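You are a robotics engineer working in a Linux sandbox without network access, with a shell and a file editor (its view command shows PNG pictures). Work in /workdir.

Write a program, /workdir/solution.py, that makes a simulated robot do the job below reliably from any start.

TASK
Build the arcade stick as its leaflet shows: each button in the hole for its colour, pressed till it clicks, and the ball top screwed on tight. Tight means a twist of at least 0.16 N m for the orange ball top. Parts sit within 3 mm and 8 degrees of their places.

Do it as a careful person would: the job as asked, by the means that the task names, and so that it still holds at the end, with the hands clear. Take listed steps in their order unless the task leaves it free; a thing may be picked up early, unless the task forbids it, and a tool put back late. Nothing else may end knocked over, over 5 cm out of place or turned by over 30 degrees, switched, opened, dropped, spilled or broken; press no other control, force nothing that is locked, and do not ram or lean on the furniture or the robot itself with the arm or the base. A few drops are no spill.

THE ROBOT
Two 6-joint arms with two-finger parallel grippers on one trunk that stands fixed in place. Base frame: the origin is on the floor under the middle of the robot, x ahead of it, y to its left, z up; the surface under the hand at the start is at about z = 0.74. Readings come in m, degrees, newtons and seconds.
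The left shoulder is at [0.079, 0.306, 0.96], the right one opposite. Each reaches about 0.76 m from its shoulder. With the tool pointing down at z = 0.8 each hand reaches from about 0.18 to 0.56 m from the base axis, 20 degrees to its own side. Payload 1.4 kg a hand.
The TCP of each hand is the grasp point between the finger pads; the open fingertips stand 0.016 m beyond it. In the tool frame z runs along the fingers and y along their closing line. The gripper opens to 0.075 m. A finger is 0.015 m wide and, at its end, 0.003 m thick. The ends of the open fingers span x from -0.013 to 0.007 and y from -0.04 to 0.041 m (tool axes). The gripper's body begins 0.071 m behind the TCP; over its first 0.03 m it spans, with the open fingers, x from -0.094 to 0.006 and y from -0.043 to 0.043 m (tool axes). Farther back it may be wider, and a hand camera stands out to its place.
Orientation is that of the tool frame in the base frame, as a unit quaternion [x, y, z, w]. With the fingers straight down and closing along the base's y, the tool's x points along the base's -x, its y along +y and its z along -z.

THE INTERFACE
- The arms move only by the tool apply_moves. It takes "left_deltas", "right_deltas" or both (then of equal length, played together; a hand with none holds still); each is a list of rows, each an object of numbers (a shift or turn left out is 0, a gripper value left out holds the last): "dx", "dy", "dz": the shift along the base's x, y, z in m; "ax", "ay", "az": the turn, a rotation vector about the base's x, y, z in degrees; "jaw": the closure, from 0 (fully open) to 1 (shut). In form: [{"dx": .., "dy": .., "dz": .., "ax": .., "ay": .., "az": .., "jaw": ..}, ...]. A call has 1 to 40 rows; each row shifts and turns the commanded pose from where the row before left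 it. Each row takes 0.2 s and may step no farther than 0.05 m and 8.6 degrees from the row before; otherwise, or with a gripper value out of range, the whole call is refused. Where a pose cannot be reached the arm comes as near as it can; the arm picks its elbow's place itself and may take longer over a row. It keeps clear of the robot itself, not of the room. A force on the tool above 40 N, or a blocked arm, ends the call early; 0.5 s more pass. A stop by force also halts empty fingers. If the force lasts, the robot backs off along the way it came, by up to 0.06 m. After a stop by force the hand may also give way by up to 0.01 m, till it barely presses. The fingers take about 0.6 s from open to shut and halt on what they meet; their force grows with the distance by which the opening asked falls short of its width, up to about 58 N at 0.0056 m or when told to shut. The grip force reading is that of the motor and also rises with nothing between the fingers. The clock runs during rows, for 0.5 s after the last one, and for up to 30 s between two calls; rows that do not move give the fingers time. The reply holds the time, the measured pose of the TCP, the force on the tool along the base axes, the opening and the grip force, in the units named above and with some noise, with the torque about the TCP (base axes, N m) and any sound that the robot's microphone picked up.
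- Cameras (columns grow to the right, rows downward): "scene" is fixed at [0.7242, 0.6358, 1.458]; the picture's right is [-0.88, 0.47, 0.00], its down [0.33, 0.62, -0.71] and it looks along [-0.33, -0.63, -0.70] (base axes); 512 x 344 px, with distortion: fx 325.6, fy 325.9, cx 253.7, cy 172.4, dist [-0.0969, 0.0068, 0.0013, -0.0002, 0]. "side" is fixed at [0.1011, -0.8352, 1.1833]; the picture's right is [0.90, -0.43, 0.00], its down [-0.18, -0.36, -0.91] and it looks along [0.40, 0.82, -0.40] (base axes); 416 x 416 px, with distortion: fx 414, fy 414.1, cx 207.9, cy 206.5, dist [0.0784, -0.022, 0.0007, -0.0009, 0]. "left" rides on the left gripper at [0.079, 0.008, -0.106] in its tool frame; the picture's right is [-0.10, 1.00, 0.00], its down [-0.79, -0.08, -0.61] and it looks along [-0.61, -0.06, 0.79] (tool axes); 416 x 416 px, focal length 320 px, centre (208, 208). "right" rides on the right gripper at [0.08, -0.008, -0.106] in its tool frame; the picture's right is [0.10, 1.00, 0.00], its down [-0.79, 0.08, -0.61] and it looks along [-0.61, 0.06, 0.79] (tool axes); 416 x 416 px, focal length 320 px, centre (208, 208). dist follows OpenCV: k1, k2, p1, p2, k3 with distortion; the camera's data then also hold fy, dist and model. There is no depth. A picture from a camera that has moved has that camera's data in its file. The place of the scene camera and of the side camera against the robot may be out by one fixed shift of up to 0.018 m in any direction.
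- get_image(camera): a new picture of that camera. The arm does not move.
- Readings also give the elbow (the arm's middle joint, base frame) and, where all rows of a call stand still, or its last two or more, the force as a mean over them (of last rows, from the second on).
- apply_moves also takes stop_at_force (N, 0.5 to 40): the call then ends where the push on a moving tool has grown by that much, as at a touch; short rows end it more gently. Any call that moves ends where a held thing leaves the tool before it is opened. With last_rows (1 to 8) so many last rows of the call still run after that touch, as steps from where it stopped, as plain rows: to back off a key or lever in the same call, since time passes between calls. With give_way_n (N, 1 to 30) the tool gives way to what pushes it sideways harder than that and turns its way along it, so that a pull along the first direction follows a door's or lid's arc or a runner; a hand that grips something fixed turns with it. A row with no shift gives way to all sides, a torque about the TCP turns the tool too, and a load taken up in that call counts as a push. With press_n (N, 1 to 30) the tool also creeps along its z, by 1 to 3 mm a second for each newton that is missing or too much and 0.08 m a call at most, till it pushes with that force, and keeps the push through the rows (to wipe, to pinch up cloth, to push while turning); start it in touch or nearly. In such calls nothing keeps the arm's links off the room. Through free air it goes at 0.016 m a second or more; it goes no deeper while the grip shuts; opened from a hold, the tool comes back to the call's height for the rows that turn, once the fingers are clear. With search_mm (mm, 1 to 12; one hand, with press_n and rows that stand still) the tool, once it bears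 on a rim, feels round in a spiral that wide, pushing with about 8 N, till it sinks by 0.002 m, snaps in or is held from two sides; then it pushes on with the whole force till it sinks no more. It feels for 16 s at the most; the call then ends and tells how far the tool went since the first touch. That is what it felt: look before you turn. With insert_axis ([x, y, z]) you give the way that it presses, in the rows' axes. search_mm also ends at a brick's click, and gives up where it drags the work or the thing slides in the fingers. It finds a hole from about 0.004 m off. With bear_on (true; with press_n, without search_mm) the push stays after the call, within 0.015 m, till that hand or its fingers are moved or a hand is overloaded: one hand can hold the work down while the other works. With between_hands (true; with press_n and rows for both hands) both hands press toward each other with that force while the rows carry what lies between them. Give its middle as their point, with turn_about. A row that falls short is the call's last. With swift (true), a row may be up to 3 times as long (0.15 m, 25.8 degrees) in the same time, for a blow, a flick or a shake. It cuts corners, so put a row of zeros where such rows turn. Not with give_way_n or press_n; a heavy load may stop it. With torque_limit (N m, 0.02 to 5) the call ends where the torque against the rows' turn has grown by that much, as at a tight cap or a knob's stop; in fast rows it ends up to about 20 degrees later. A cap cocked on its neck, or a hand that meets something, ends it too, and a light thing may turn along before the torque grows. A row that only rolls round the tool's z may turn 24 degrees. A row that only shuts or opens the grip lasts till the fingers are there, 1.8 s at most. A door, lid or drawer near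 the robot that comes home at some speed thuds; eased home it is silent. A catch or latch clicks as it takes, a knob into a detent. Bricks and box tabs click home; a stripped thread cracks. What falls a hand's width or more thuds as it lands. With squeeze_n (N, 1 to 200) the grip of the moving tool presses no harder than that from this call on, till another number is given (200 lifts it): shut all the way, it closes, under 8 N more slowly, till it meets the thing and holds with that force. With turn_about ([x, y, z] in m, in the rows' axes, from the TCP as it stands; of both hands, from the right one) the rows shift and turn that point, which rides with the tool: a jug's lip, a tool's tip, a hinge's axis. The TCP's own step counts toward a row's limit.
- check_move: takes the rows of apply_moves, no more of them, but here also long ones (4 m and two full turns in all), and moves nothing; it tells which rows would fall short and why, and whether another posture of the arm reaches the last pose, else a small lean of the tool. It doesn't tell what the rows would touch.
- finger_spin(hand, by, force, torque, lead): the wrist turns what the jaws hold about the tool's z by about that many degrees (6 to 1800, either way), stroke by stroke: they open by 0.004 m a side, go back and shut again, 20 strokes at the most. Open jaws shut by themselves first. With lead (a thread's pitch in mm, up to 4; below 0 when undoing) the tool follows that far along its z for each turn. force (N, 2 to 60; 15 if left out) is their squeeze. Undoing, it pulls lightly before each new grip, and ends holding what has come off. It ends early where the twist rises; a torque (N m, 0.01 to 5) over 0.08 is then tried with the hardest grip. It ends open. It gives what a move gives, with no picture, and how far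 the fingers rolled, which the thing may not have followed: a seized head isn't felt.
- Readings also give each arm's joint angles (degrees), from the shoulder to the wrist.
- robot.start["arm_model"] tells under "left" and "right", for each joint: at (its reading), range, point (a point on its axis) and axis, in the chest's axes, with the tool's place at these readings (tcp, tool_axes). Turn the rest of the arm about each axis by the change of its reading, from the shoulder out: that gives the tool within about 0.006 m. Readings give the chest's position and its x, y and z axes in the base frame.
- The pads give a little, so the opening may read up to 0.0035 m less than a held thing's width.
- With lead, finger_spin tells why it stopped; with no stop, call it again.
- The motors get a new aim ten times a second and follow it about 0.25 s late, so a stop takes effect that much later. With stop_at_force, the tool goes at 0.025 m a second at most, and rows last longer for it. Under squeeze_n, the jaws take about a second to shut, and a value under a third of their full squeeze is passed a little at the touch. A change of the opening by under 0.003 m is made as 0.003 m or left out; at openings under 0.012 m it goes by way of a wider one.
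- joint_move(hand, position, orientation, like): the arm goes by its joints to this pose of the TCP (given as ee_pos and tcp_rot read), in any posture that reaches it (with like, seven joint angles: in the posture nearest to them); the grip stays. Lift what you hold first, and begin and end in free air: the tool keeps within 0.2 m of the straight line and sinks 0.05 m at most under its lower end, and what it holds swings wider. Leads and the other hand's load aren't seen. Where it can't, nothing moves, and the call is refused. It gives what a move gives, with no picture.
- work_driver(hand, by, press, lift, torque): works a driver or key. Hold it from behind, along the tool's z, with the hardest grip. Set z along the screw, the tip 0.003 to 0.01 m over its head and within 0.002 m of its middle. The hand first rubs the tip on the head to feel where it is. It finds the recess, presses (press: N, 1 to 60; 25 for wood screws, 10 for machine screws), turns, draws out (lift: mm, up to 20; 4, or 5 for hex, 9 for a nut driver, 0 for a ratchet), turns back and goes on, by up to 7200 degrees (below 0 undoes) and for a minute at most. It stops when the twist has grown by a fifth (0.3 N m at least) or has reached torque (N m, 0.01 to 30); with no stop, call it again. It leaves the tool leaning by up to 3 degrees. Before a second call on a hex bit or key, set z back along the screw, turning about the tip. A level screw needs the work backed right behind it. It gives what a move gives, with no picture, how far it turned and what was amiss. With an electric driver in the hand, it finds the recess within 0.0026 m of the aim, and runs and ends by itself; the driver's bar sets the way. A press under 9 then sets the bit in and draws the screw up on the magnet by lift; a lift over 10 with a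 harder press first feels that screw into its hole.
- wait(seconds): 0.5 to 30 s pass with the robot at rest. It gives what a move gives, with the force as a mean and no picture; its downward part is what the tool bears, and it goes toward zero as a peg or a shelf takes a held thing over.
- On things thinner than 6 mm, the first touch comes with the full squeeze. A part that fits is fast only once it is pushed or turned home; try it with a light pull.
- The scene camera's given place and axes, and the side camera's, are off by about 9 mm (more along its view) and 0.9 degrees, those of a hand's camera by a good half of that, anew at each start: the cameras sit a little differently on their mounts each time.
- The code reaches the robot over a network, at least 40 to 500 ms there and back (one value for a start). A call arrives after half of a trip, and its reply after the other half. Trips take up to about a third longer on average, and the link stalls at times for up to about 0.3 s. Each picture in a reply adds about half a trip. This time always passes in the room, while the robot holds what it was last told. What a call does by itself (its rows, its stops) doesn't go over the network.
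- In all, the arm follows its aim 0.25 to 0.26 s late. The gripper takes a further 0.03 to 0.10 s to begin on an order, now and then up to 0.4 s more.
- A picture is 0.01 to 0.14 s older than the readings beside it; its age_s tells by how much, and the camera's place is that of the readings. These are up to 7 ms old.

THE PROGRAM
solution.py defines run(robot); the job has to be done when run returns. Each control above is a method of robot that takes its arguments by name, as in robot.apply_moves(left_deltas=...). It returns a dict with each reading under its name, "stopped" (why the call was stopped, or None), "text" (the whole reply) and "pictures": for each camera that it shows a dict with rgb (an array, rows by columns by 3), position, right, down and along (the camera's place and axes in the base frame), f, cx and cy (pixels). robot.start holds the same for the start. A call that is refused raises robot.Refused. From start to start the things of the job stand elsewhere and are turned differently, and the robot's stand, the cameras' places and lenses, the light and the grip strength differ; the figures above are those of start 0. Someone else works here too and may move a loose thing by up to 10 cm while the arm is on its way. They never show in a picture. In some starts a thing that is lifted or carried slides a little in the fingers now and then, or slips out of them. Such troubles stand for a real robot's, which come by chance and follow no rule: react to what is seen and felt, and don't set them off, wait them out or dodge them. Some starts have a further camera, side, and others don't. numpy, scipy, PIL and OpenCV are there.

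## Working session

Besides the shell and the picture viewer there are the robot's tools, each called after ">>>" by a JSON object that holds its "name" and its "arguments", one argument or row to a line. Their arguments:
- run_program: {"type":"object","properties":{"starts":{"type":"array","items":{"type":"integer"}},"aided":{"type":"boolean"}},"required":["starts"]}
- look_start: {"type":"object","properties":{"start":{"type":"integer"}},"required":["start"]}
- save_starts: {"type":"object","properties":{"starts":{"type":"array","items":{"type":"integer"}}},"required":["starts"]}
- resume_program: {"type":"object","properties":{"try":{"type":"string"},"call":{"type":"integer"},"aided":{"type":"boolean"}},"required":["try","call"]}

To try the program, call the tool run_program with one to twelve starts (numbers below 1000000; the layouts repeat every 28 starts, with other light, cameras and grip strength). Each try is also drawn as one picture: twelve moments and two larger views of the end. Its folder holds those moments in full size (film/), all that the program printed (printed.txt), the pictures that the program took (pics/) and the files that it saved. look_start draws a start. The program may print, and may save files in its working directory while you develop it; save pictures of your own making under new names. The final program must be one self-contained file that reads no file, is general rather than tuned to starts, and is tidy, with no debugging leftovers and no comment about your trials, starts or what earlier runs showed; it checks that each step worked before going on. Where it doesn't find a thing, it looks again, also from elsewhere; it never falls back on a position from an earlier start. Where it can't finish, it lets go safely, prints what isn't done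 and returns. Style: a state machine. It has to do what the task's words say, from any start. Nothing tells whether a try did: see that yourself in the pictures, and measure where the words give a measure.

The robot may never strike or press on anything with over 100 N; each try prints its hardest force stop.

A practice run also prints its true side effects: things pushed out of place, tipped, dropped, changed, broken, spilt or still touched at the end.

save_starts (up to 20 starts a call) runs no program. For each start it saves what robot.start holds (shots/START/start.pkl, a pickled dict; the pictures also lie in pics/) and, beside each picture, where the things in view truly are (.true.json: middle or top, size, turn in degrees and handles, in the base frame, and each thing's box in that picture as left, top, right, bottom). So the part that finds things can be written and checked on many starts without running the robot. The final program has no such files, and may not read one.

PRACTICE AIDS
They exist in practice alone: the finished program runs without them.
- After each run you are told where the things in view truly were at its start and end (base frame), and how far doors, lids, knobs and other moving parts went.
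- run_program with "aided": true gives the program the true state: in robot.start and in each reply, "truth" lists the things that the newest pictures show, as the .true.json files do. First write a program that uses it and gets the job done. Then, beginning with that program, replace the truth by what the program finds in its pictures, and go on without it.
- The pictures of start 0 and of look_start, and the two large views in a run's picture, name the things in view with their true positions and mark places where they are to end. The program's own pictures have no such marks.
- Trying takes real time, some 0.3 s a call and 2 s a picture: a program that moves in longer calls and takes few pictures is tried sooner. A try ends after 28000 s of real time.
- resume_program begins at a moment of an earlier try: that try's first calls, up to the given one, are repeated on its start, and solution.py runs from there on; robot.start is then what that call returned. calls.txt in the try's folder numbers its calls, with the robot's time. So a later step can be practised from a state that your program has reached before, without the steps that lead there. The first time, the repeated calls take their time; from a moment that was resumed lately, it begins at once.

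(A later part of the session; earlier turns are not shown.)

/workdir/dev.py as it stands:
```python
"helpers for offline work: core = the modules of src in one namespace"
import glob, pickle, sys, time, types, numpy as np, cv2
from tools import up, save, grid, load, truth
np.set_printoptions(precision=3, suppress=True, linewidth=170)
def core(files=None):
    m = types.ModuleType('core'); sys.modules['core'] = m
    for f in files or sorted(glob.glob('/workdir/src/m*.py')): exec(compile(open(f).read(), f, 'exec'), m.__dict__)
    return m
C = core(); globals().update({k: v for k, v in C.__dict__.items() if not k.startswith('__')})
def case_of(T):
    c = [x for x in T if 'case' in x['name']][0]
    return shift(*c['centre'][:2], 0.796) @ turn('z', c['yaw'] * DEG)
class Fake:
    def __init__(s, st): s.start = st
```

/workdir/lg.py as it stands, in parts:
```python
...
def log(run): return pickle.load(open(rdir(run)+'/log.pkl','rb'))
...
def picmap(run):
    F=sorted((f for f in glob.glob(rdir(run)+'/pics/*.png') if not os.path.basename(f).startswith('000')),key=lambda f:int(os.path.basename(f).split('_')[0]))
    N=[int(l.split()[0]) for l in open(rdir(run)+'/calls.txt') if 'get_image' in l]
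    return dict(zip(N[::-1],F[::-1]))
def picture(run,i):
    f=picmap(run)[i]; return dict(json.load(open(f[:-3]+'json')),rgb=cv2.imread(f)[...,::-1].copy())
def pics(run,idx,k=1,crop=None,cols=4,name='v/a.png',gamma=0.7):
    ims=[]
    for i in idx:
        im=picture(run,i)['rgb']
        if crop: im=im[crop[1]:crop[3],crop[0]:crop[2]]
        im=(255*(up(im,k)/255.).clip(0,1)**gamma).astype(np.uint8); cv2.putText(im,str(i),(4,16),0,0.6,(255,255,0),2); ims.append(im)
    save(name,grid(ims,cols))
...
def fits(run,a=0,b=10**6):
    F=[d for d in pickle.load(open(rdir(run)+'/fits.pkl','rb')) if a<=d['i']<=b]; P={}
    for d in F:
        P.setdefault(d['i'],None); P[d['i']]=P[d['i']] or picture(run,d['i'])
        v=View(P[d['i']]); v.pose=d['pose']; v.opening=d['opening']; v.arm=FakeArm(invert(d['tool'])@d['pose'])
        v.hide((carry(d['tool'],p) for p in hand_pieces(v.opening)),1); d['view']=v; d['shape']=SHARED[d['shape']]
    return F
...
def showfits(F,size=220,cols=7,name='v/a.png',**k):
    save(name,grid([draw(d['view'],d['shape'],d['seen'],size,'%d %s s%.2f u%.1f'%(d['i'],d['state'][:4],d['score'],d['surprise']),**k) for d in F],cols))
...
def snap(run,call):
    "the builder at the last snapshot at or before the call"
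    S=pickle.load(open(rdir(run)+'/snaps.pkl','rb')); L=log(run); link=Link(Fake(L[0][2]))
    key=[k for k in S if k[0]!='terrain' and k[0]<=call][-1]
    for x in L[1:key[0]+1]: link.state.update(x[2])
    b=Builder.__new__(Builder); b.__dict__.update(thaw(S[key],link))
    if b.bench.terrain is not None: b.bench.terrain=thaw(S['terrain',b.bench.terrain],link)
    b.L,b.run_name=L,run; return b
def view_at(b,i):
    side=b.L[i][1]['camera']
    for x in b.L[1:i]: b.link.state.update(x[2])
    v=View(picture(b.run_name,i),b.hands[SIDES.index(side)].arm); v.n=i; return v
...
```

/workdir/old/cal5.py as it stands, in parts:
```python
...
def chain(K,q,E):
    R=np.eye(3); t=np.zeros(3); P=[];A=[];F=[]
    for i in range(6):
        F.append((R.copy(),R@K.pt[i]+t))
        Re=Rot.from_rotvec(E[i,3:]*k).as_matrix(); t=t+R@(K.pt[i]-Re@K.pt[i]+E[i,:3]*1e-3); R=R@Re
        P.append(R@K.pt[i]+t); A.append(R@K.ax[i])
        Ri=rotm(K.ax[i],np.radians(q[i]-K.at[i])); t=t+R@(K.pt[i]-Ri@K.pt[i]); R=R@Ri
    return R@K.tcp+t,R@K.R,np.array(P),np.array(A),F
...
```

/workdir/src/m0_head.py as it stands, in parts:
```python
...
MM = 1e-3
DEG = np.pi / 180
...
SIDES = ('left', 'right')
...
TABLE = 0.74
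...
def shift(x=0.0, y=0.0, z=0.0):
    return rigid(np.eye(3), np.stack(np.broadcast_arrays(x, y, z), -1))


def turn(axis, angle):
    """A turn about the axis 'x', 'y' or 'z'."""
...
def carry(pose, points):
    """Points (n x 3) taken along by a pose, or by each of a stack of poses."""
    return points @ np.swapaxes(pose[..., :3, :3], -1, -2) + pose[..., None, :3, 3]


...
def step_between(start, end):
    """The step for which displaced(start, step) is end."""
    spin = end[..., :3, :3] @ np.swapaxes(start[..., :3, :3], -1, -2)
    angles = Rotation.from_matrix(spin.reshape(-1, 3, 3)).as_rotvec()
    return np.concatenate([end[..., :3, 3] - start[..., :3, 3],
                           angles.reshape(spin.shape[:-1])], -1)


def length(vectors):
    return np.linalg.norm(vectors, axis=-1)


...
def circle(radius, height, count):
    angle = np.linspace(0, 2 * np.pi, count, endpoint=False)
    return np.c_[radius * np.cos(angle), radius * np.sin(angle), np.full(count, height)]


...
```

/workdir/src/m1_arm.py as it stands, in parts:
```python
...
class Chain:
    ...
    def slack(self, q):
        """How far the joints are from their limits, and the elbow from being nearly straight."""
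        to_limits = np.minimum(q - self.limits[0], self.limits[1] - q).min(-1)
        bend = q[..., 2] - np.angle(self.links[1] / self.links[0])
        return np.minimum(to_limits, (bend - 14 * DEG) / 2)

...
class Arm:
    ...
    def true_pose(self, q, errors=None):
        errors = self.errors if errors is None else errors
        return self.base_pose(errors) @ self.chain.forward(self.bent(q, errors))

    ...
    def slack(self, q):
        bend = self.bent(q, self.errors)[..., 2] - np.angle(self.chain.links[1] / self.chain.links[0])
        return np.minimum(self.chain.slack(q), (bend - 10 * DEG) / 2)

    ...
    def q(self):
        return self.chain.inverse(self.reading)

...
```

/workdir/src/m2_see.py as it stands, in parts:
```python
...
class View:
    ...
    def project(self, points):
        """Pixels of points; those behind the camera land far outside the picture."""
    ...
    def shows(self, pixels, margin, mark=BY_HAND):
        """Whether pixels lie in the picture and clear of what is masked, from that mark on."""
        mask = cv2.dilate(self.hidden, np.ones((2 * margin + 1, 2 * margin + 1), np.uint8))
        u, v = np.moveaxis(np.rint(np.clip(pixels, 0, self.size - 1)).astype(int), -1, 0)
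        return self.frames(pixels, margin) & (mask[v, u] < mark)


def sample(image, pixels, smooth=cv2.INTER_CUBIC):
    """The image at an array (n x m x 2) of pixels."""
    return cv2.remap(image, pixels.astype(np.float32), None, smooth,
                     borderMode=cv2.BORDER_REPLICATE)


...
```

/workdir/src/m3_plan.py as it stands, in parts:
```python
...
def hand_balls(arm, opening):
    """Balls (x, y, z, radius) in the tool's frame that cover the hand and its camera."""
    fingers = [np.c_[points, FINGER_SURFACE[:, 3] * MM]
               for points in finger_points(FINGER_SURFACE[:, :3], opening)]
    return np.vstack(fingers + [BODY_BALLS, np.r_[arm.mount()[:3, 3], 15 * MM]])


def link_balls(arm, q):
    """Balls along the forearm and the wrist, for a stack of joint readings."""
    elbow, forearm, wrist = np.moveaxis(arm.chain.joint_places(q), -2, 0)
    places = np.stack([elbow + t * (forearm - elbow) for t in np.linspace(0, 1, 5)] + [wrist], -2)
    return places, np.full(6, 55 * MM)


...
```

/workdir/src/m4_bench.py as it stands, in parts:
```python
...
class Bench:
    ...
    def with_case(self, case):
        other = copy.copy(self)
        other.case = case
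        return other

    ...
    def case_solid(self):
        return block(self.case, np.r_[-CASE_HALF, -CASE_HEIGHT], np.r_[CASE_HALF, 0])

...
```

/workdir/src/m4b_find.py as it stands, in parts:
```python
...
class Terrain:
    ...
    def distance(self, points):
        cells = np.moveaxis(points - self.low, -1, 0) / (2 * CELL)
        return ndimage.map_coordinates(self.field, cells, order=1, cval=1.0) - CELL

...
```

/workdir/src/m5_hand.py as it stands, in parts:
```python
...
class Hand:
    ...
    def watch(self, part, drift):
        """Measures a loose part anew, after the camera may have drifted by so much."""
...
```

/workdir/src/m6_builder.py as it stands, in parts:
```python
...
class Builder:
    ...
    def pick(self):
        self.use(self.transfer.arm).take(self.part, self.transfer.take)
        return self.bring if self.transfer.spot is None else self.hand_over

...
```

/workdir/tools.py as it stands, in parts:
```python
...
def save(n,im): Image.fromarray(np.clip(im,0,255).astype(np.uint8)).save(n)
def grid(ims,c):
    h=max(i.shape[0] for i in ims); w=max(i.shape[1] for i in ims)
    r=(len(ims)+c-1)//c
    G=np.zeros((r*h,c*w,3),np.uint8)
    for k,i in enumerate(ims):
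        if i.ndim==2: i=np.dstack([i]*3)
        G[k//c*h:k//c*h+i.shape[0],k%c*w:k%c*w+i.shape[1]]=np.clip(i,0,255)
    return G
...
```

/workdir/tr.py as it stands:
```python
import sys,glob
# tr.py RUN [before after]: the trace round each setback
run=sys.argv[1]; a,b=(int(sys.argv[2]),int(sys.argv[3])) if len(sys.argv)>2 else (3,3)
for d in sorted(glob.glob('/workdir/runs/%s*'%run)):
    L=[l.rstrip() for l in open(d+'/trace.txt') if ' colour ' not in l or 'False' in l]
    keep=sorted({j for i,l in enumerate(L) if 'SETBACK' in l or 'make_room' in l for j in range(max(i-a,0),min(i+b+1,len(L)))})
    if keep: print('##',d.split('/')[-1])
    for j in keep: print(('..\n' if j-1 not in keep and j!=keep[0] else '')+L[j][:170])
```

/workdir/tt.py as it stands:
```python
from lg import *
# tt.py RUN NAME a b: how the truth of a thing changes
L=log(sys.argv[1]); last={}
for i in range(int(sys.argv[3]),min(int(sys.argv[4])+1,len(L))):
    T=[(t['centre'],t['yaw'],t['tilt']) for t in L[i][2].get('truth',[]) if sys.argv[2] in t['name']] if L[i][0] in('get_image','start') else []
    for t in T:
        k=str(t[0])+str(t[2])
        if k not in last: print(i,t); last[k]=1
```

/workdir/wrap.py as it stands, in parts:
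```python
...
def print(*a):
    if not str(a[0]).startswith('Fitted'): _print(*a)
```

```bash
cd /workdir
python3 lg.py calls 031_start27 486 503 | cut -c1-150; python3 tt.py 031_start27 board 480 520;  python3 tt.py 031_start27 washer 480 520; python3 - <<'E'
from lg import *
P=picmap('031_start27'); pics('031_start27',[i for i in range(483,506) if i in P][:8])
E
```

```text
486 get_image
487 l 40 d [-243.6  489.2  135.1]  p [319.9 519.6 984. ] F [-0.7, 1.3, -0.7] Tz 0.0 w 75.0
488 l 13 d [-141.7   10.3   17.7]  p [ 177.5  530.4 1001.6] F [0.6, 0.5, 0.7] Tz 0.02 w 75.0
489 r 40 d [ 447.5  379.5 -107.6] jaw 0.28 p [ 621.8 -136.1  894.7] F [-2.0, -0.7, 0.4] Tz -0.03 w 54.0
490 r 12 d [-35.  213.9 -73.9]  p [589.4  77.  824.1] F [0.3, 0.6, 0.2] Tz 0.01 w 54.0
491 get_image
492 r 15 d [  6.3   7.8 -35.9]  p [596.7  84.4 788.7] F [-1.5, -1.5, 0.9] Tz 0.01 w 54.0
493 get_image
494 r 7 d [  4.3   5.3 -17. ]  p [600.7  89.9 771.2] F [0.0, -0.7, 0.5] Tz -0.01 w 54.0
495 get_image
496 r 1 d [ 1.6 -0.7  4.9]  p [602.4  88.5 771. ] F [-2.6, -2.5, 0.3] Tz -0.03 w 54.0
497 r 1 d [0. 0. 0.] jaw 1.00 p [601.4  89.9 771.4] F [0.6, -0.1, -0.1] Tz 0.0 w 40.3
498 r 6 d [-14.9 -11.2  46.1]  p [583.6  75.3 808.3] F [1.9, 1.7, -1.1] Tz -0.03 w 40.3
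499 r 40 d [ -84.9 -359.1   50.3]  p [ 498.8 -279.9  866.3] F [-1.0, 1.1, -0.6] Tz 0.03 w 40.3
500 r 5 d [  2.1  -0.5 -11.7]  p [ 508.7 -280.6  866. ] F [-0.4, -0.7, 2.1] Tz 0.02 w 40.3
501 get_image
502 r 6 d [ 5.8  0.3 50.6]  p [ 505.1 -281.3  899.3] F [-0.8, 0.4, -1.2] Tz -0.01 w 40.3
503 r 19 d [-35.2  56.3  26.8]  p [ 472.7 -225.8  932. ] F [0.5, -1.0, -1.4] Tz -0.03 w 40.3
484 ([0.582, 0.087, 0.747], -87.0, 0)
501 ([0.494, -0.266, 0.845], -121.0, 2)
504 ([0.446, -0.225, 0.924], -91.0, 30)
506 ([0.428, -0.032, 0.885], -164.0, 14)
508 ([0.379, -0.122, 0.89], -159.0, 9)
511 ([0.544, -0.289, 0.884], -32.0, 7)
514 ([-0.013, -0.521, 0.953], 142.0, 62)
516 ([0.126, -0.522, 0.953], 176.0, 62)
518 ([0.242, -0.444, 0.954], -148.0, 62)
520 ([0.292, -0.314, 0.952], -114.0, 62)
480 ([0.61, 0.089, 0.755], -87.0, 0)
501 ([0.518, -0.28, 0.854], -120.0, 2)
504 ([0.474, -0.227, 0.92], -90.0, 30)
506 ([0.437, -0.059, 0.892], -164.0, 14)
508 ([0.389, -0.149, 0.894], -159.0, 9)
511 ([0.558, -0.264, 0.89], -31.0, 7)
514 ([-0.033, -0.533, 0.936], 142.0, 62)
516 ([0.116, -0.543, 0.936], 177.0, 62)
518 ([0.245, -0.468, 0.937], -148.0, 62)
520 ([0.309, -0.331, 0.935], -113.0, 62)
```

View /workdir/v/a.png

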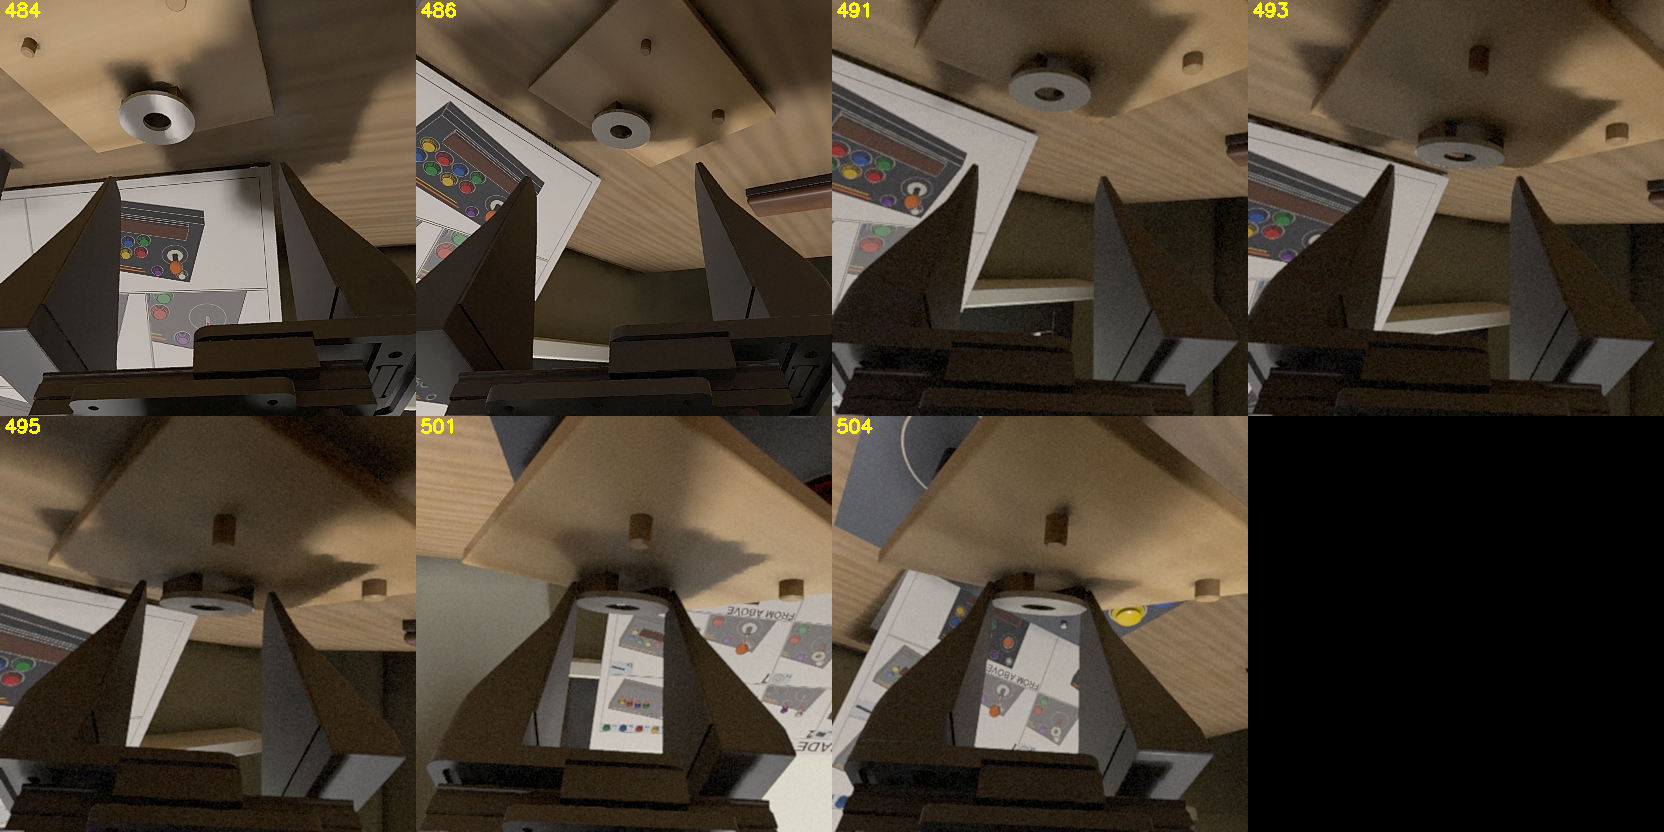

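```bash
cd /workdir && cat > t28.py <<'E'
from lg import *
ims=[]
for run,a,b_ in (('027_start0',388,520),('030_start2',388,540),('030_start3',400,560)):
    b=snap(run,a+20); T=[(i,t) for i in range(a,min(b_,len(b.L))) if b.L[i][0]=='get_image' and b.L[i][1]['camera'] in SIDES for t in b.L[i][2]['truth'] if 'board' in t['name']]
    if not T: continue
    t=T[0][1]; print(t)
    F=shift(*t['centre'][:2],0.754)@turn('z',t['yaw']*DEG)
    V=sorted((view_at(b,i) for i,_ in T),key=lambda v:length(v.eye-F[:3,3])+9*(not v.shows(v.project(carry(F,np.array([[0,0.028,0]]))),10)[0]))[:2]
    g=np.mgrid[-70:70:0.35,-70:70:0.35]*MM; P=carry(F,np.dstack([g[1],-g[0],0*g[0]]))
    for v in V:
        im=sample(v.rgb,v.project(P),cv2.INTER_CUBIC); im=(255*(im/np.percentile(im,99)).clip(0,1)).astype(np.uint8).copy()
        cv2.circle(im,(200,200-80),60,(255,0,255),1)
        for k in range(-60,61,10): cv2.line(im,(int(200+k/.35),0),(int(200+k/.35),6),(0,255,255)); cv2.line(im,(0,int(200+k/.35)),(6,int(200+k/.35)),(0,255,255))
        ims.append(im)
save('v/a.png',grid(ims,3))
E
python3 t28.py
```

```text
{'name': 'lever parts board', 'centre': [0.555, 0.174, 0.747], 'size': [0.124, 0.112, 0.014], 'yaw': -91.0, 'tilt': 0, 'foot_top_z': [0.74, 0.754]}
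{'name': 'lever parts board', 'centre': [0.486, 0.259, 0.747], 'size': [0.124, 0.112, 0.014], 'yaw': -88.0, 'tilt': 0, 'foot_top_z': [0.74, 0.754]}
{'name': 'lever parts board', 'centre': [0.551, 0.165, 0.747], 'size': [0.124, 0.112, 0.014], 'yaw': -94.0, 'tilt': 0, 'foot_top_z': [0.74, 0.754]}
```

View /workdir/v/a.png

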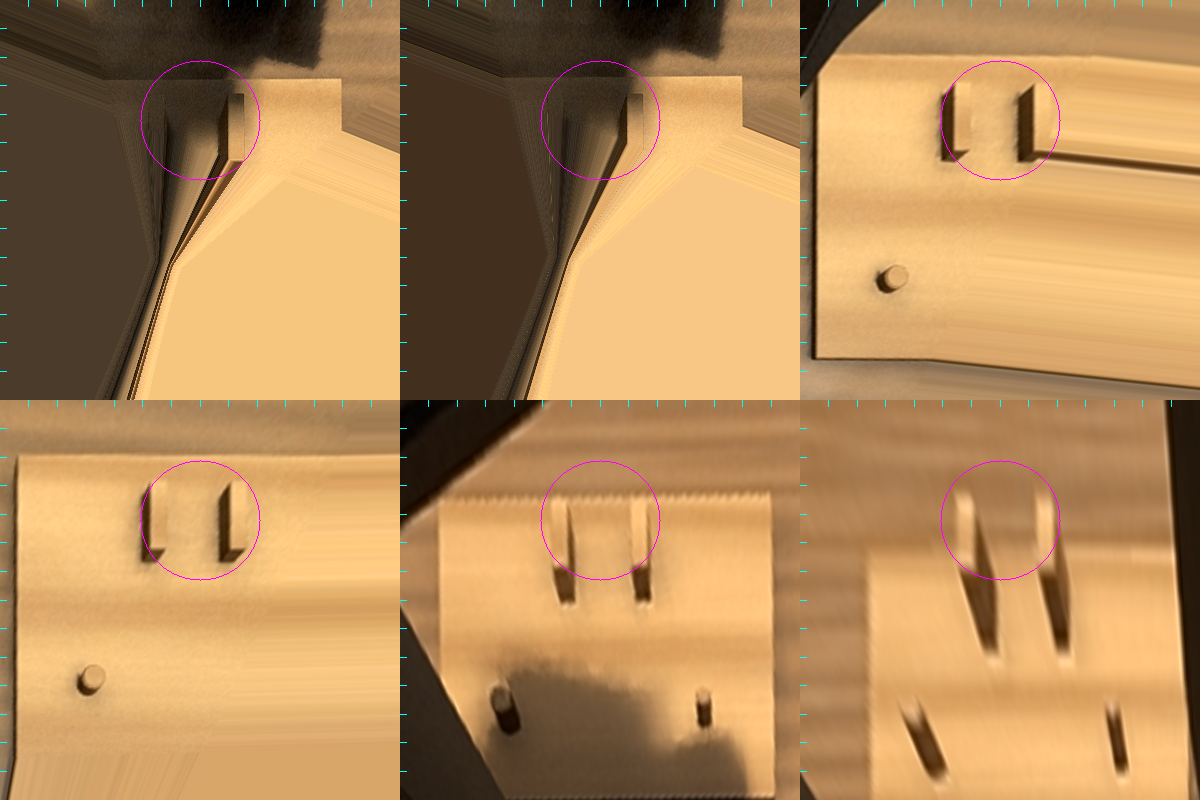

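```bash
cd /workdir
python3 tt.py 031_start14 palm 540 700; python3 lg.py calls 031_start14 561 564 | cut -c1-170;  python3 tt.py 031_start16 palm 530 600; sed -n '/^530-536/,$p' runs/031_start16/trace.txt | cut -c1-110; python3 lg.py calls 031_start16 578 591 | cut -c1-150; python3 - <<'E'
from lg import *
P=picmap('031_start14'); L=log('031_start14'); I=[i for i in range(640,690) if i in P and any('palm' in t['name'] for t in L[i][2]['truth'])]
ims=[picture('031_start14',i)['rgb'] for i in I[-6:-2]]
P=picmap('031_start16'); J=[i for i in range(575,596) if i in P][:4]; ims+=[picture('031_start16',i)['rgb'] for i in J]; print(I,J)
save('v/a.png',grid([(255*(im/255.)**0.7).astype(np.uint8) for im in ims],4))
E
```

```text
543 ([0.364, 0.29, 0.748], 3.0, 0)
571 ([0.325, 0.234, 0.748], -10.0, 180)
684 ([0.391, -0.132, 0.818], -90.0, 180)
692 ([0.39, -0.133, 0.822], -90.0, 179)
700 ([0.39, -0.133, 0.824], -90.0, 179)
561 l 1 d [ 2.1 -0.7  0.6]  p [334.5 287.  762.7] F [0.6, 0.1, -0.4] Tz 0.0 w 52.0
562 l 1 d [0. 0. 0.] jaw 1.00 p [334.6 287.1 762.7] F [-0.2, 0.8, -0.2] Tz 0.0 w 39.4
563 l 6 d [-5.1 -0.5 48.5]  p [324.2 286.8 808.6] F [-0.2, 0.0, -2.0] Tz 0.02 w 39.4
564 l 40 d [ 102.1 -249.1  100.6]  p [334.8 254.9 872.6] F [-1.6, -0.1, 0.2] Tz 0.0 w 0.0 stopped in row 14 (left hand): the held thing left the tool
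530 ([0.669, 0.504, 0.748], -170.0, 0)
565 ([0.346, -0.212, 0.792], 140.0, 1)
573 ([0.362, -0.229, 0.748], 140.0, 0)
584 ([0.548, -0.038, 0.824], -143.0, 0)
590 ([0.547, -0.039, 0.809], -143.0, 2)
530-536 pick 6s 0.68/1.8 0.70/1.5 0.62/5.6 SETBACK the palm rest is not where it was seen
536-541 recover 2s  
541-549 search 8s 0.89/1.1 0.74/1.6 0.84/0.8 
549-549 choose 0s  === palm rest 
549-553 study 3s 0.72/0.4 0.82/1.6 
553-553 plan 46s  left cost 28.9 lean 35 spot
553-562 pick 8s 0.70/1.2 0.69/1.5 0.67/1.2 
562-569 hand_over 9s 0.60/0.8 
569-569 choose 0s  === palm rest 
569-569 plan 1s  right cost 11.1 lean 15 direct
569-580 pick 8s 0.90/0.5 0.83/2.5 0.80/1.0 
580-589 bring 8s 0.71/2.5 
590    colour brown True [ 0.18 -0.12] 0.17
590    colour brown True [ 0.21 -0.12] 0.15
589-590 inspect 1s 0.56/2.4 0.64/0.9 
590-595 finish 3s  
578 r 1 d [0.7 0.1 1.8]  p [ 334.1 -206.6  761.2] F [0.0, 0.2, -0.4] Tz 0.01 w 51.8
579 r 1 d [0. 0. 0.] jaw 1.00 p [ 334.2 -206.5  761.4] F [-0.1, 0.8, 0.5] Tz 0.0 w 39.5
580 r 6 d [-5.1  4.4 49.8]  p [ 325.6 -203.7  808.8] F [0.2, 0.4, -1.2] Tz 0.0 w 39.5
581 r 40 d [193.1 146.5  51.6]  p [519.3 -58.3 856.3] F [1.1, 0.4, -0.6] Tz 0.03 w 39.5
582 r 1 d [ -0.8  -0.3 -10. ]  p [519.5 -59.8 845.9] F [3.6, 2.4, -1.3] Tz -0.01 w 39.5
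583 r 3 d [ 2.3  3.8 -6.1]  p [521.3 -55.1 840.3] F [1.6, 1.2, 0.1] Tz 0.0 w 39.5
584 get_image
585 r 8 d [ -0.1  -0.4 -19. ]  p [521.4 -54.3 826.6] F [0.5, -1.1, 1.1] Tz 0.04 w 39.5
586 r 2 d [-0.2 -1.2 -3.3]  p [522.1 -55.  826.8] F [-1.2, -1.1, -0.7] Tz 0.02 w 39.5
587 r 1 d [-1.7 -1.1  2.4]  p [521.8 -55.  827.3] F [-0.3, 0.3, 0.1] Tz -0.01 w 39.5
588 r 1 d [0. 0. 0.] jaw 0.31 p [521.8 -54.9 827.2] F [0.1, 0.8, 0.2] Tz -0.02 w 52.5
589 r 6 d [-0.3 -0.4 50.4]  p [520.6 -56.2 876.3] F [-3.3, -1.3, -0.6] Tz -0.02 w 52.5
590 get_image
591 r 1 d [-1.2 -0.8 -0.9]  p [520.  -57.9 874.8] F [-4.2, -1.5, -0.4] Tz 0.02 w 52.5
[640, 642, 644, 646, 648, 649, 651, 653, 655, 658, 663, 665, 667, 669, 671, 673, 675, 677, 684] [575, 577, 584, 590]
```

View /workdir/v/a.png

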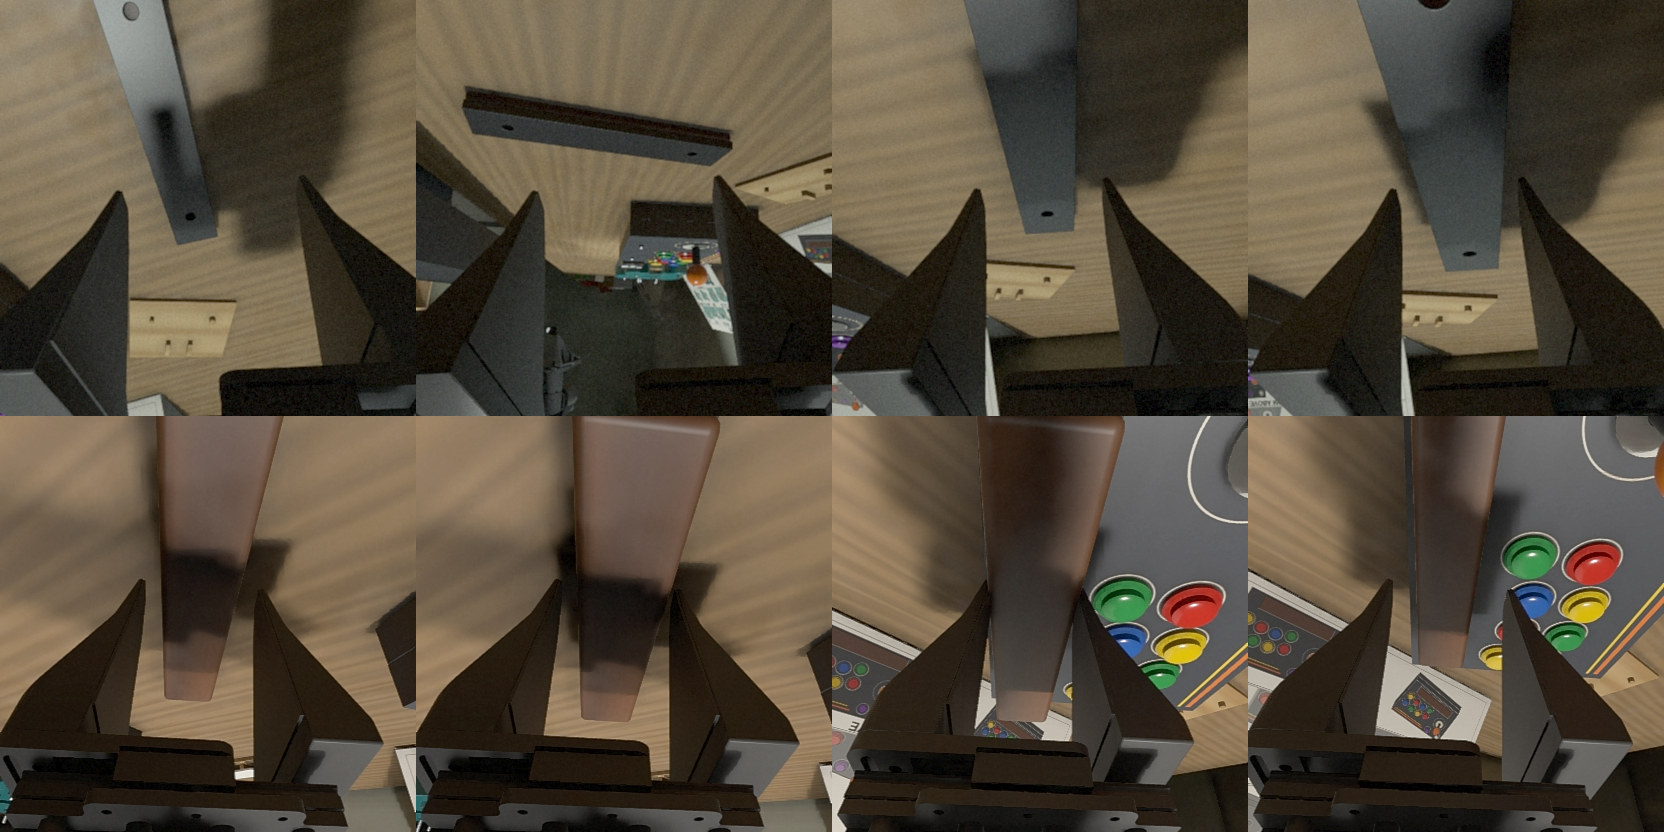

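```bash
cd /workdir
python3 - <<'E'
from lg import *
F=[]
for run,a,b in (('031_start19',122,125),('031_start19',261,266),('031_start21',169,170),('031_start21',229,232),('031_start27',360,365),('031_start7',409,410),('031_start25',416,423),('031_start25',446,449),('031_start25',472,475),('031_start16',531,536)):
    F+=[d for d in fits(run,a,b) if d['state']=='pick']
showfits(F,size=200,cols=7)
E
```

```text
(no output)
```

View /workdir/v/a.png

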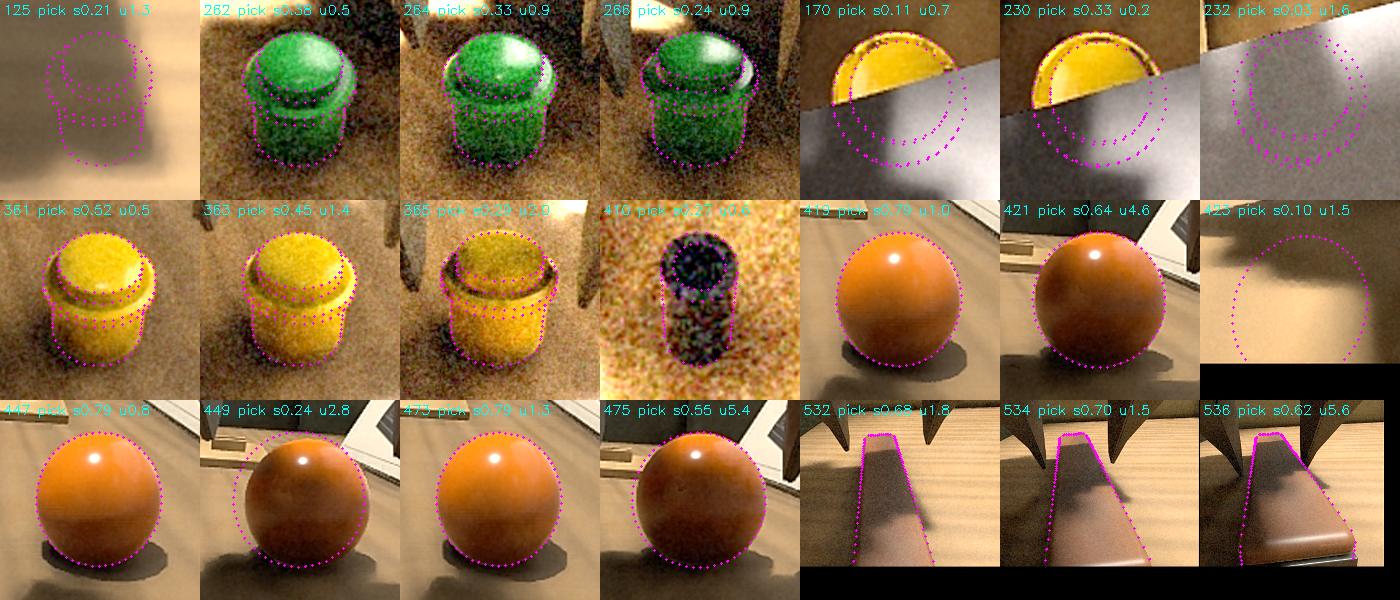

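```bash
cd /workdir && python3 lg.py calls 031_start25 417 423 | cut -c1-130; python3 tt.py 031_start25 ball 400 600;  python3 tt.py 031_start25 case 330 700; python3 tt.py 031_start25 cover 370 700; python3 lg.py calls 031_start25 343 358 | cut -c1-120; python3 lg.py calls 031_start25 499 513 | cut -c1-120; sed -n '/^545-557/,/palm rest/p' runs/031_start25/trace.txt | grep -v colour | cut -c1-110
```

```text
417 r 40 d [ 461.3  242.5 -117.9] jaw 0.37 p [ 638.8 -282.3  885.5] F [-0.2, -0.1, 0.4] Tz -0.01 w 46.8
418 r 14 d [ 16.2 237.3 -57.9]  p [656.9 -45.  826.6] F [-1.3, -0.3, -0.1] Tz 0.02 w 46.8
419 get_image
420 r 13 d [  6.3  13.5 -30.1]  p [662.1 -31.9 796.5] F [-1.0, -0.5, 0.5] Tz 0.03 w 46.8
421 get_image
422 r 7 d [  6.5   9.1 -15.7]  p [685.6 -20.1 831.4] F [-17.1, -5.9, 15.6] Tz 0.13 w 46.3
423 get_image
407 ([0.666, -0.015, 0.756], 51.0, 0)
571 ([0.289, 0.001, 0.801], 55.0, 1)
577 ([0.304, -0.018, 0.756], 55.0, 0)
595 ([0.48, 0.093, 0.867], -16.0, 0)
335 ([0.501, -0.023, 0.789], -92.0, 0)
356 ([0.489, -0.016, 0.789], -87.0, 0)
519 ([0.483, -0.013, 0.789], -85.0, 0)
551 ([0.479, -0.003, 0.789], -83.0, 0)
370 ([0.56, 0.187, 0.755], -111.0, 0)
376 ([0.5, 0.079, 0.869], -127.0, 1)
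383 ([0.499, 0.08, 0.811], -127.0, 0)
407 ([0.498, 0.08, 0.811], -124.0, 0)
519 ([0.489, 0.083, 0.814], -119.0, 2)
551 ([0.481, 0.093, 0.814], -135.0, 1)
653 ([0.482, 0.093, 0.813], -20.0, 1)
688 ([0.482, 0.093, 0.813], -23.0, 2)
343 l 11 d [-28.4  11.   -0.1]  p [513.2  74.6 825.6] F [4.5, -3.2, -0.3] Tz 0.11 w 8.6
344 l 4 d [-10.2   4.   -2.9]  p [512.9  74.5 825.6] F [6.7, -3.1, -1.3] Tz 0.01 w 8.6
345 l 4 d [-10.2   4.1  -2.3]  p [512.6  74.6 825.8] F [8.7, -3.3, -0.3] Tz 0.06 w 8.6
346 l 4 d [-10.3   4.1  -1.9]  p [511.6  75.  824.9] F [6.2, -3.2, 0.0] Tz 0.09 w 8.6
347 l 4 d [-10.2   4.   -1.4]  p [510.7  75.3 825. ] F [8.7, -4.0, -0.1] Tz 0.1 w 8.6
348 l 4 d [-10.1   4.1  -1. ]  p [507.6  76.8 825.3] F [10.4, -4.6, -0.5] Tz 0.1 w 8.6
349 l 4 d [-10.1   4.1  -0.4]  p [502.   79.3 825.1] F [9.4, -4.3, 0.0] Tz 0.07 w 8.6
350 l 4 d [-10.1   4.1   0.1]  p [495.3  81.4 825.3] F [8.6, -3.6, -0.5] Tz 0.02 w 8.6
351 l 4 d [-9.9  4.   0.5]  p [490.4  83.6 826. ] F [10.8, -3.5, -0.8] Tz 0.05 w 8.6
352 l 4 d [ 83.9 -33.4   8.5]  p [495.2  82.2 826.3] F [-3.2, 1.2, -0.5] Tz 0.03 w 8.6
353 l 1 d [0. 0. 0.] jaw 0.57 p [493.8  82.3 826.4] F [-0.8, -0.4, 0.4] Tz -0.02 w 31.7
354 l 6 d [ 3.7 -1.  50.4]  p [493.6  83.6 871.9] F [-0.4, -1.0, -0.6] Tz -0.01 w 31.7
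355 l 10 d [-72.9 -58.1  55.3] jaw 0.00 p [421.9  24.5 929.4] F [0.5, -0.5, 0.3] Tz -0.04 w 74.9
356 get_image
357 l 26 d [ 73.4  50.9 -34.9] jaw 0.00 p [495.5  75.4 899. ] F [0.4, -0.3, 0.8] Tz 0.0 w 74.9
358 get_image
499 l 4 d [ -9.5 -67.1 -19.6]  p [498.3  81.3 878.2] F [-1.7, 1.0, 0.3] Tz -0.03 w 32.4
500 get_image
501 l 21 d [ -0.1  -0.4 -52. ]  p [499.   80.6 829.1] F [-0.3, -0.4, -0.5] Tz -0.01 w 32.4
502 l 1 d [ 1.1 -0.4  4.7]  p [498.7  80.9 828.8] F [0.6, -0.2, 0.1] Tz 0.0 w 32.4
503 l 1 d [0. 0. 0.] jaw 1.00 p [498.8  80.9 830.1] F [0.8, 0.0, 0.5] Tz 0.01 w 13.2
504 l 7 d [-19.    7.    0.9]  p [496.3  81.4 829.9] F [5.1, -1.3, 0.7] Tz -0.04 w 13.2
505 l 4 d [-10.1   4.   -1.9]  p [495.1  81.7 830. ] F [6.2, -2.1, -0.1] Tz 0.01 w 13.2
506 l 4 d [-10.1   4.   -1.5]  p [494.6  81.7 829.7] F [4.8, -2.7, -0.4] Tz -0.02 w 13.2
507 l 4 d [-10.    3.9  -0.9]  p [494.3  81.8 829.6] F [7.3, -2.2, -0.2] Tz 0.0 w 13.2
508 l 4 d [-9.9  4.  -0.5]  p [493.9  82.1 829.7] F [8.7, -3.5, 0.3] Tz 0.02 w 13.2
509 l 4 d [-9.8  4.   0. ]  p [493.4  82.5 829.7] F [6.7, -3.6, -0.4] Tz -0.02 w 13.2
510 l 4 d [-9.8  3.9  0.4]  p [492.2  82.8 829.9] F [9.4, -4.0, 0.2] Tz 0.03 w 13.2
511 l 4 d [-9.6  3.9  1. ]  p [490.4  83.3 830.6] F [9.4, -4.1, 0.7] Tz -0.03 w 13.2
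512 l 4 d [-9.5  3.8  1.3]  p [488.1  84.2 831.7] F [12.9, -5.0, -0.6] Tz 0.01 w 13.2
513 l 4 d [-9.4  3.8  1.9]  p [487.8  84.4 833.9] F [-0.4, 0.4, 0.1] Tz 0.02 w 13.2 stops so far: 1 stopped in row 4 (le
545-557 recover 8s  
557-557 choose 0s  === ball top 
557-557 plan 6s  left cost 21.4 lean 55 spot
557-568 pick 7s 0.66/1.3 0.64/4.8 0.65/1.3 0.62/1.6 
568-575 hand_over 12s 0.59/0.3 
575-575 choose 0s  === ball top 
575-583 study 8s 0.89/1.5 0.81/1.9 0.89/0.8 0.82/1.1 0.91/1.8 0.90/1.7 
583-583 plan 1s  left cost 1.8 lean 0 direct
583-592 pick 5s 0.91/0.9 0.91/1.2 0.76/2.4 
592-600 bring 6s 0.65/0.7 
600-601 inspect 1s 0.87/1.3 0.87/0.8 
653    stop stopped in row 8 (left hand): the torque grew by the amount  [(-83.0, 0.74), (5.0, 0.828)]
660    stop stopped in row 4 (left hand): the torque grew by the amount  [(-83.0, 0.74), (2.0, 0.828)]
601-664 screw 87s 0.70/1.3 0.69/1.6 
664-664 choose 0s  === palm rest 
```

```bash
cd /workdir && cat > t29.py <<'E'
from lg import *
def groups(b,arm,q,case):
    balls=hand_balls(arm,arm.opening); P=carry(arm.true_pose(q),balls[:,:3]); cs=b.bench.with_case(case).case_solid()
    d=cs.distance(P)-balls[:,3]; t=P[:,2]-TABLE-balls[:,3]; L,r=link_balls(arm,q[None])
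    return 'case: cam %.0f stalk %s body %.0f fing %.0f links %.0f | table: cam %.0f fing %.0f'%(d[-1]*1e3,np.round(d[-4:-1]*1e3),d[-11:-4].min()*1e3,d[:-11].min()*1e3,(cs.distance(L[0])-r).min()*1e3,t[-1]*1e3,t[:-11].min()*1e3)
for run,I,side in (('031_start25',(419,421,423),1),('031_start25',(447,449),1),('031_start25',(473,475),1),('031_start25',range(558,568),0)):
    b=snap(run,I[0]); arm=b.hands[side].arm
    T=[t for x in b.L[:I[0]] for t in x[2].get('truth',[]) if 'case' in t['name']][-1]; case=shift(*T['centre'][:2],.796)@turn('z',T['yaw']*DEG)
    for i in I:
        if b.L[i][0]!='get_image': continue
        v=view_at(b,i); print(i,np.round(arm.q/DEG),'slack %.1f'%(arm.slack(arm.q)/DEG),groups(b,arm,arm.q,case))
    print('   case err',np.round(step_between(case,b.bench.case)*[1e3,1e3,1e3,57,57,57],1))
print(np.round(arm.chain.limits/DEG), np.angle(arm.chain.links[1]/arm.chain.links[0])/DEG, abs(arm.chain.links), arm.chain.shoulder, arm.chain.hand)
E
python3 t29.py; python3 - <<'E'
from lg import *
L=log('031_start25'); print(L[422][2]['text'][-900:])
E
```

```text
419 [-15.  71.  42.  23. 135.  43.] slack 7.1 case: cam 16 stalk [57. 37. 22.] body 49 fing 31 links 99 | table: cam 53 fing 55
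421 [-16.  79.  34.  23. 135.  42.] slack 3.4 case: cam 19 stalk [34. 19. 14.] body 22 fing 12 links 70 | table: cam 23 fing 24
423 [-16.  80.  28.  19. 136.  40.] slack -0.0 case: cam 45 stalk [64. 50. 41.] body 52 fing 45 links 94 | table: cam 45 fing 57
   case err [ 3.5  1.7  0.   0.   0.  -0.8]
447 [-14.  71.  44.  22. 135.  43.] slack 8.1 case: cam 16 stalk [55. 35. 21.] body 48 fing 29 links 97 | table: cam 52 fing 53
449 [-16.  79.  33.  23. 135.  42.] slack 2.7 case: cam 21 stalk [38. 23. 16.] body 27 fing 16 links 74 | table: cam 27 fing 29
   case err [ 3.5  1.7  0.   0.   0.  -0.8]
473 [-15.  71.  43.  23. 135.  43.] slack 7.4 case: cam 16 stalk [57. 36. 22.] body 49 fing 30 links 99 | table: cam 53 fing 55
475 [-16.  79.  34.  22. 135.  42.] slack 3.1 case: cam 19 stalk [33. 18. 14.] body 20 fing 11 links 67 | table: cam 20 fing 22
   case err [ 3.5  1.7  0.   0.   0.  -0.8]
559 [ 20.  69.  48.  14.  61. -22.] slack 10.3 case: cam 12 stalk [60. 40. 24.] body 53 fing 36 links 95 | table: cam 56 fing 58
561 [ 21.  78.  38.  15.  61. -22.] slack 5.2 case: cam 17 stalk [35. 20. 16.] body 23 fing 16 links 62 | table: cam 20 fing 23
563 [ 22.  84.  31.  17.  62. -21.] slack 1.6 case: cam 17 stalk [26. 20. 17.] body 10 fing 13 links 47 | table: cam 3 fing 5
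565 [ 22.  84.  30.  18.  62. -21.] slack 1.1 case: cam 18 stalk [28. 20. 17.] body 13 fing 13 links 50 | table: cam 7 fing 9
   case err [ 3.9  1.8  0.   0.   0.  -0.3]
[[-148.  -88.    2.  -88.    2. -118.]
 [ 173.  118.  175.   88.  178.  118.]] 13.765736279084486 [0.264 0.252 0.074] (0.020044915919109577+0.9601j) [0.044 0.    0.166]
clock: 959.5
left_ee_pos: [0.1753, 0.497, 1.0017]
left_tcp_rot: [-0.503, 0.864, 0.001, -0.017]
left_wrist_force: [0.2, -0.2, 0.2]
left_ft_torque: [0.0, 0.0, 0.01]
left_gripper_width: 0.0746
left_grip_force: 0.2
left_joint angles: [-59.2, 1.7, 0.0, 98.3, 81.7, 91.0, 1.2]
left_elbow: [0.074, 0.324, 1.2238]
right_ee_pos: [0.6856, -0.0201, 0.8314]
right_tcp_rot: [-0.538, 0.65, 0.255, 0.472]
right_wrist_force: [-17.1, -5.9, 15.6]
right_ft_torque: [-0.66, 1.29, 0.13]
right_gripper_width: 0.0463
right_grip_force: 0.0
right_joint angles: [15.8, 80.1, 0.0, 28.0, 19.3, 44.3, -39.9]
right_elbow: [0.33, -0.2239, 1.0049]
right joints allow a turn about the tool's z of: [0.0, -70.0]
chest position: [-0.0002, 0.0, 0.9601]
chest axes: [[1.0, 0.0, 0.0002], [0.0, 1.0, 0.0], [-0.0002, 0.0, 1.0]]
```

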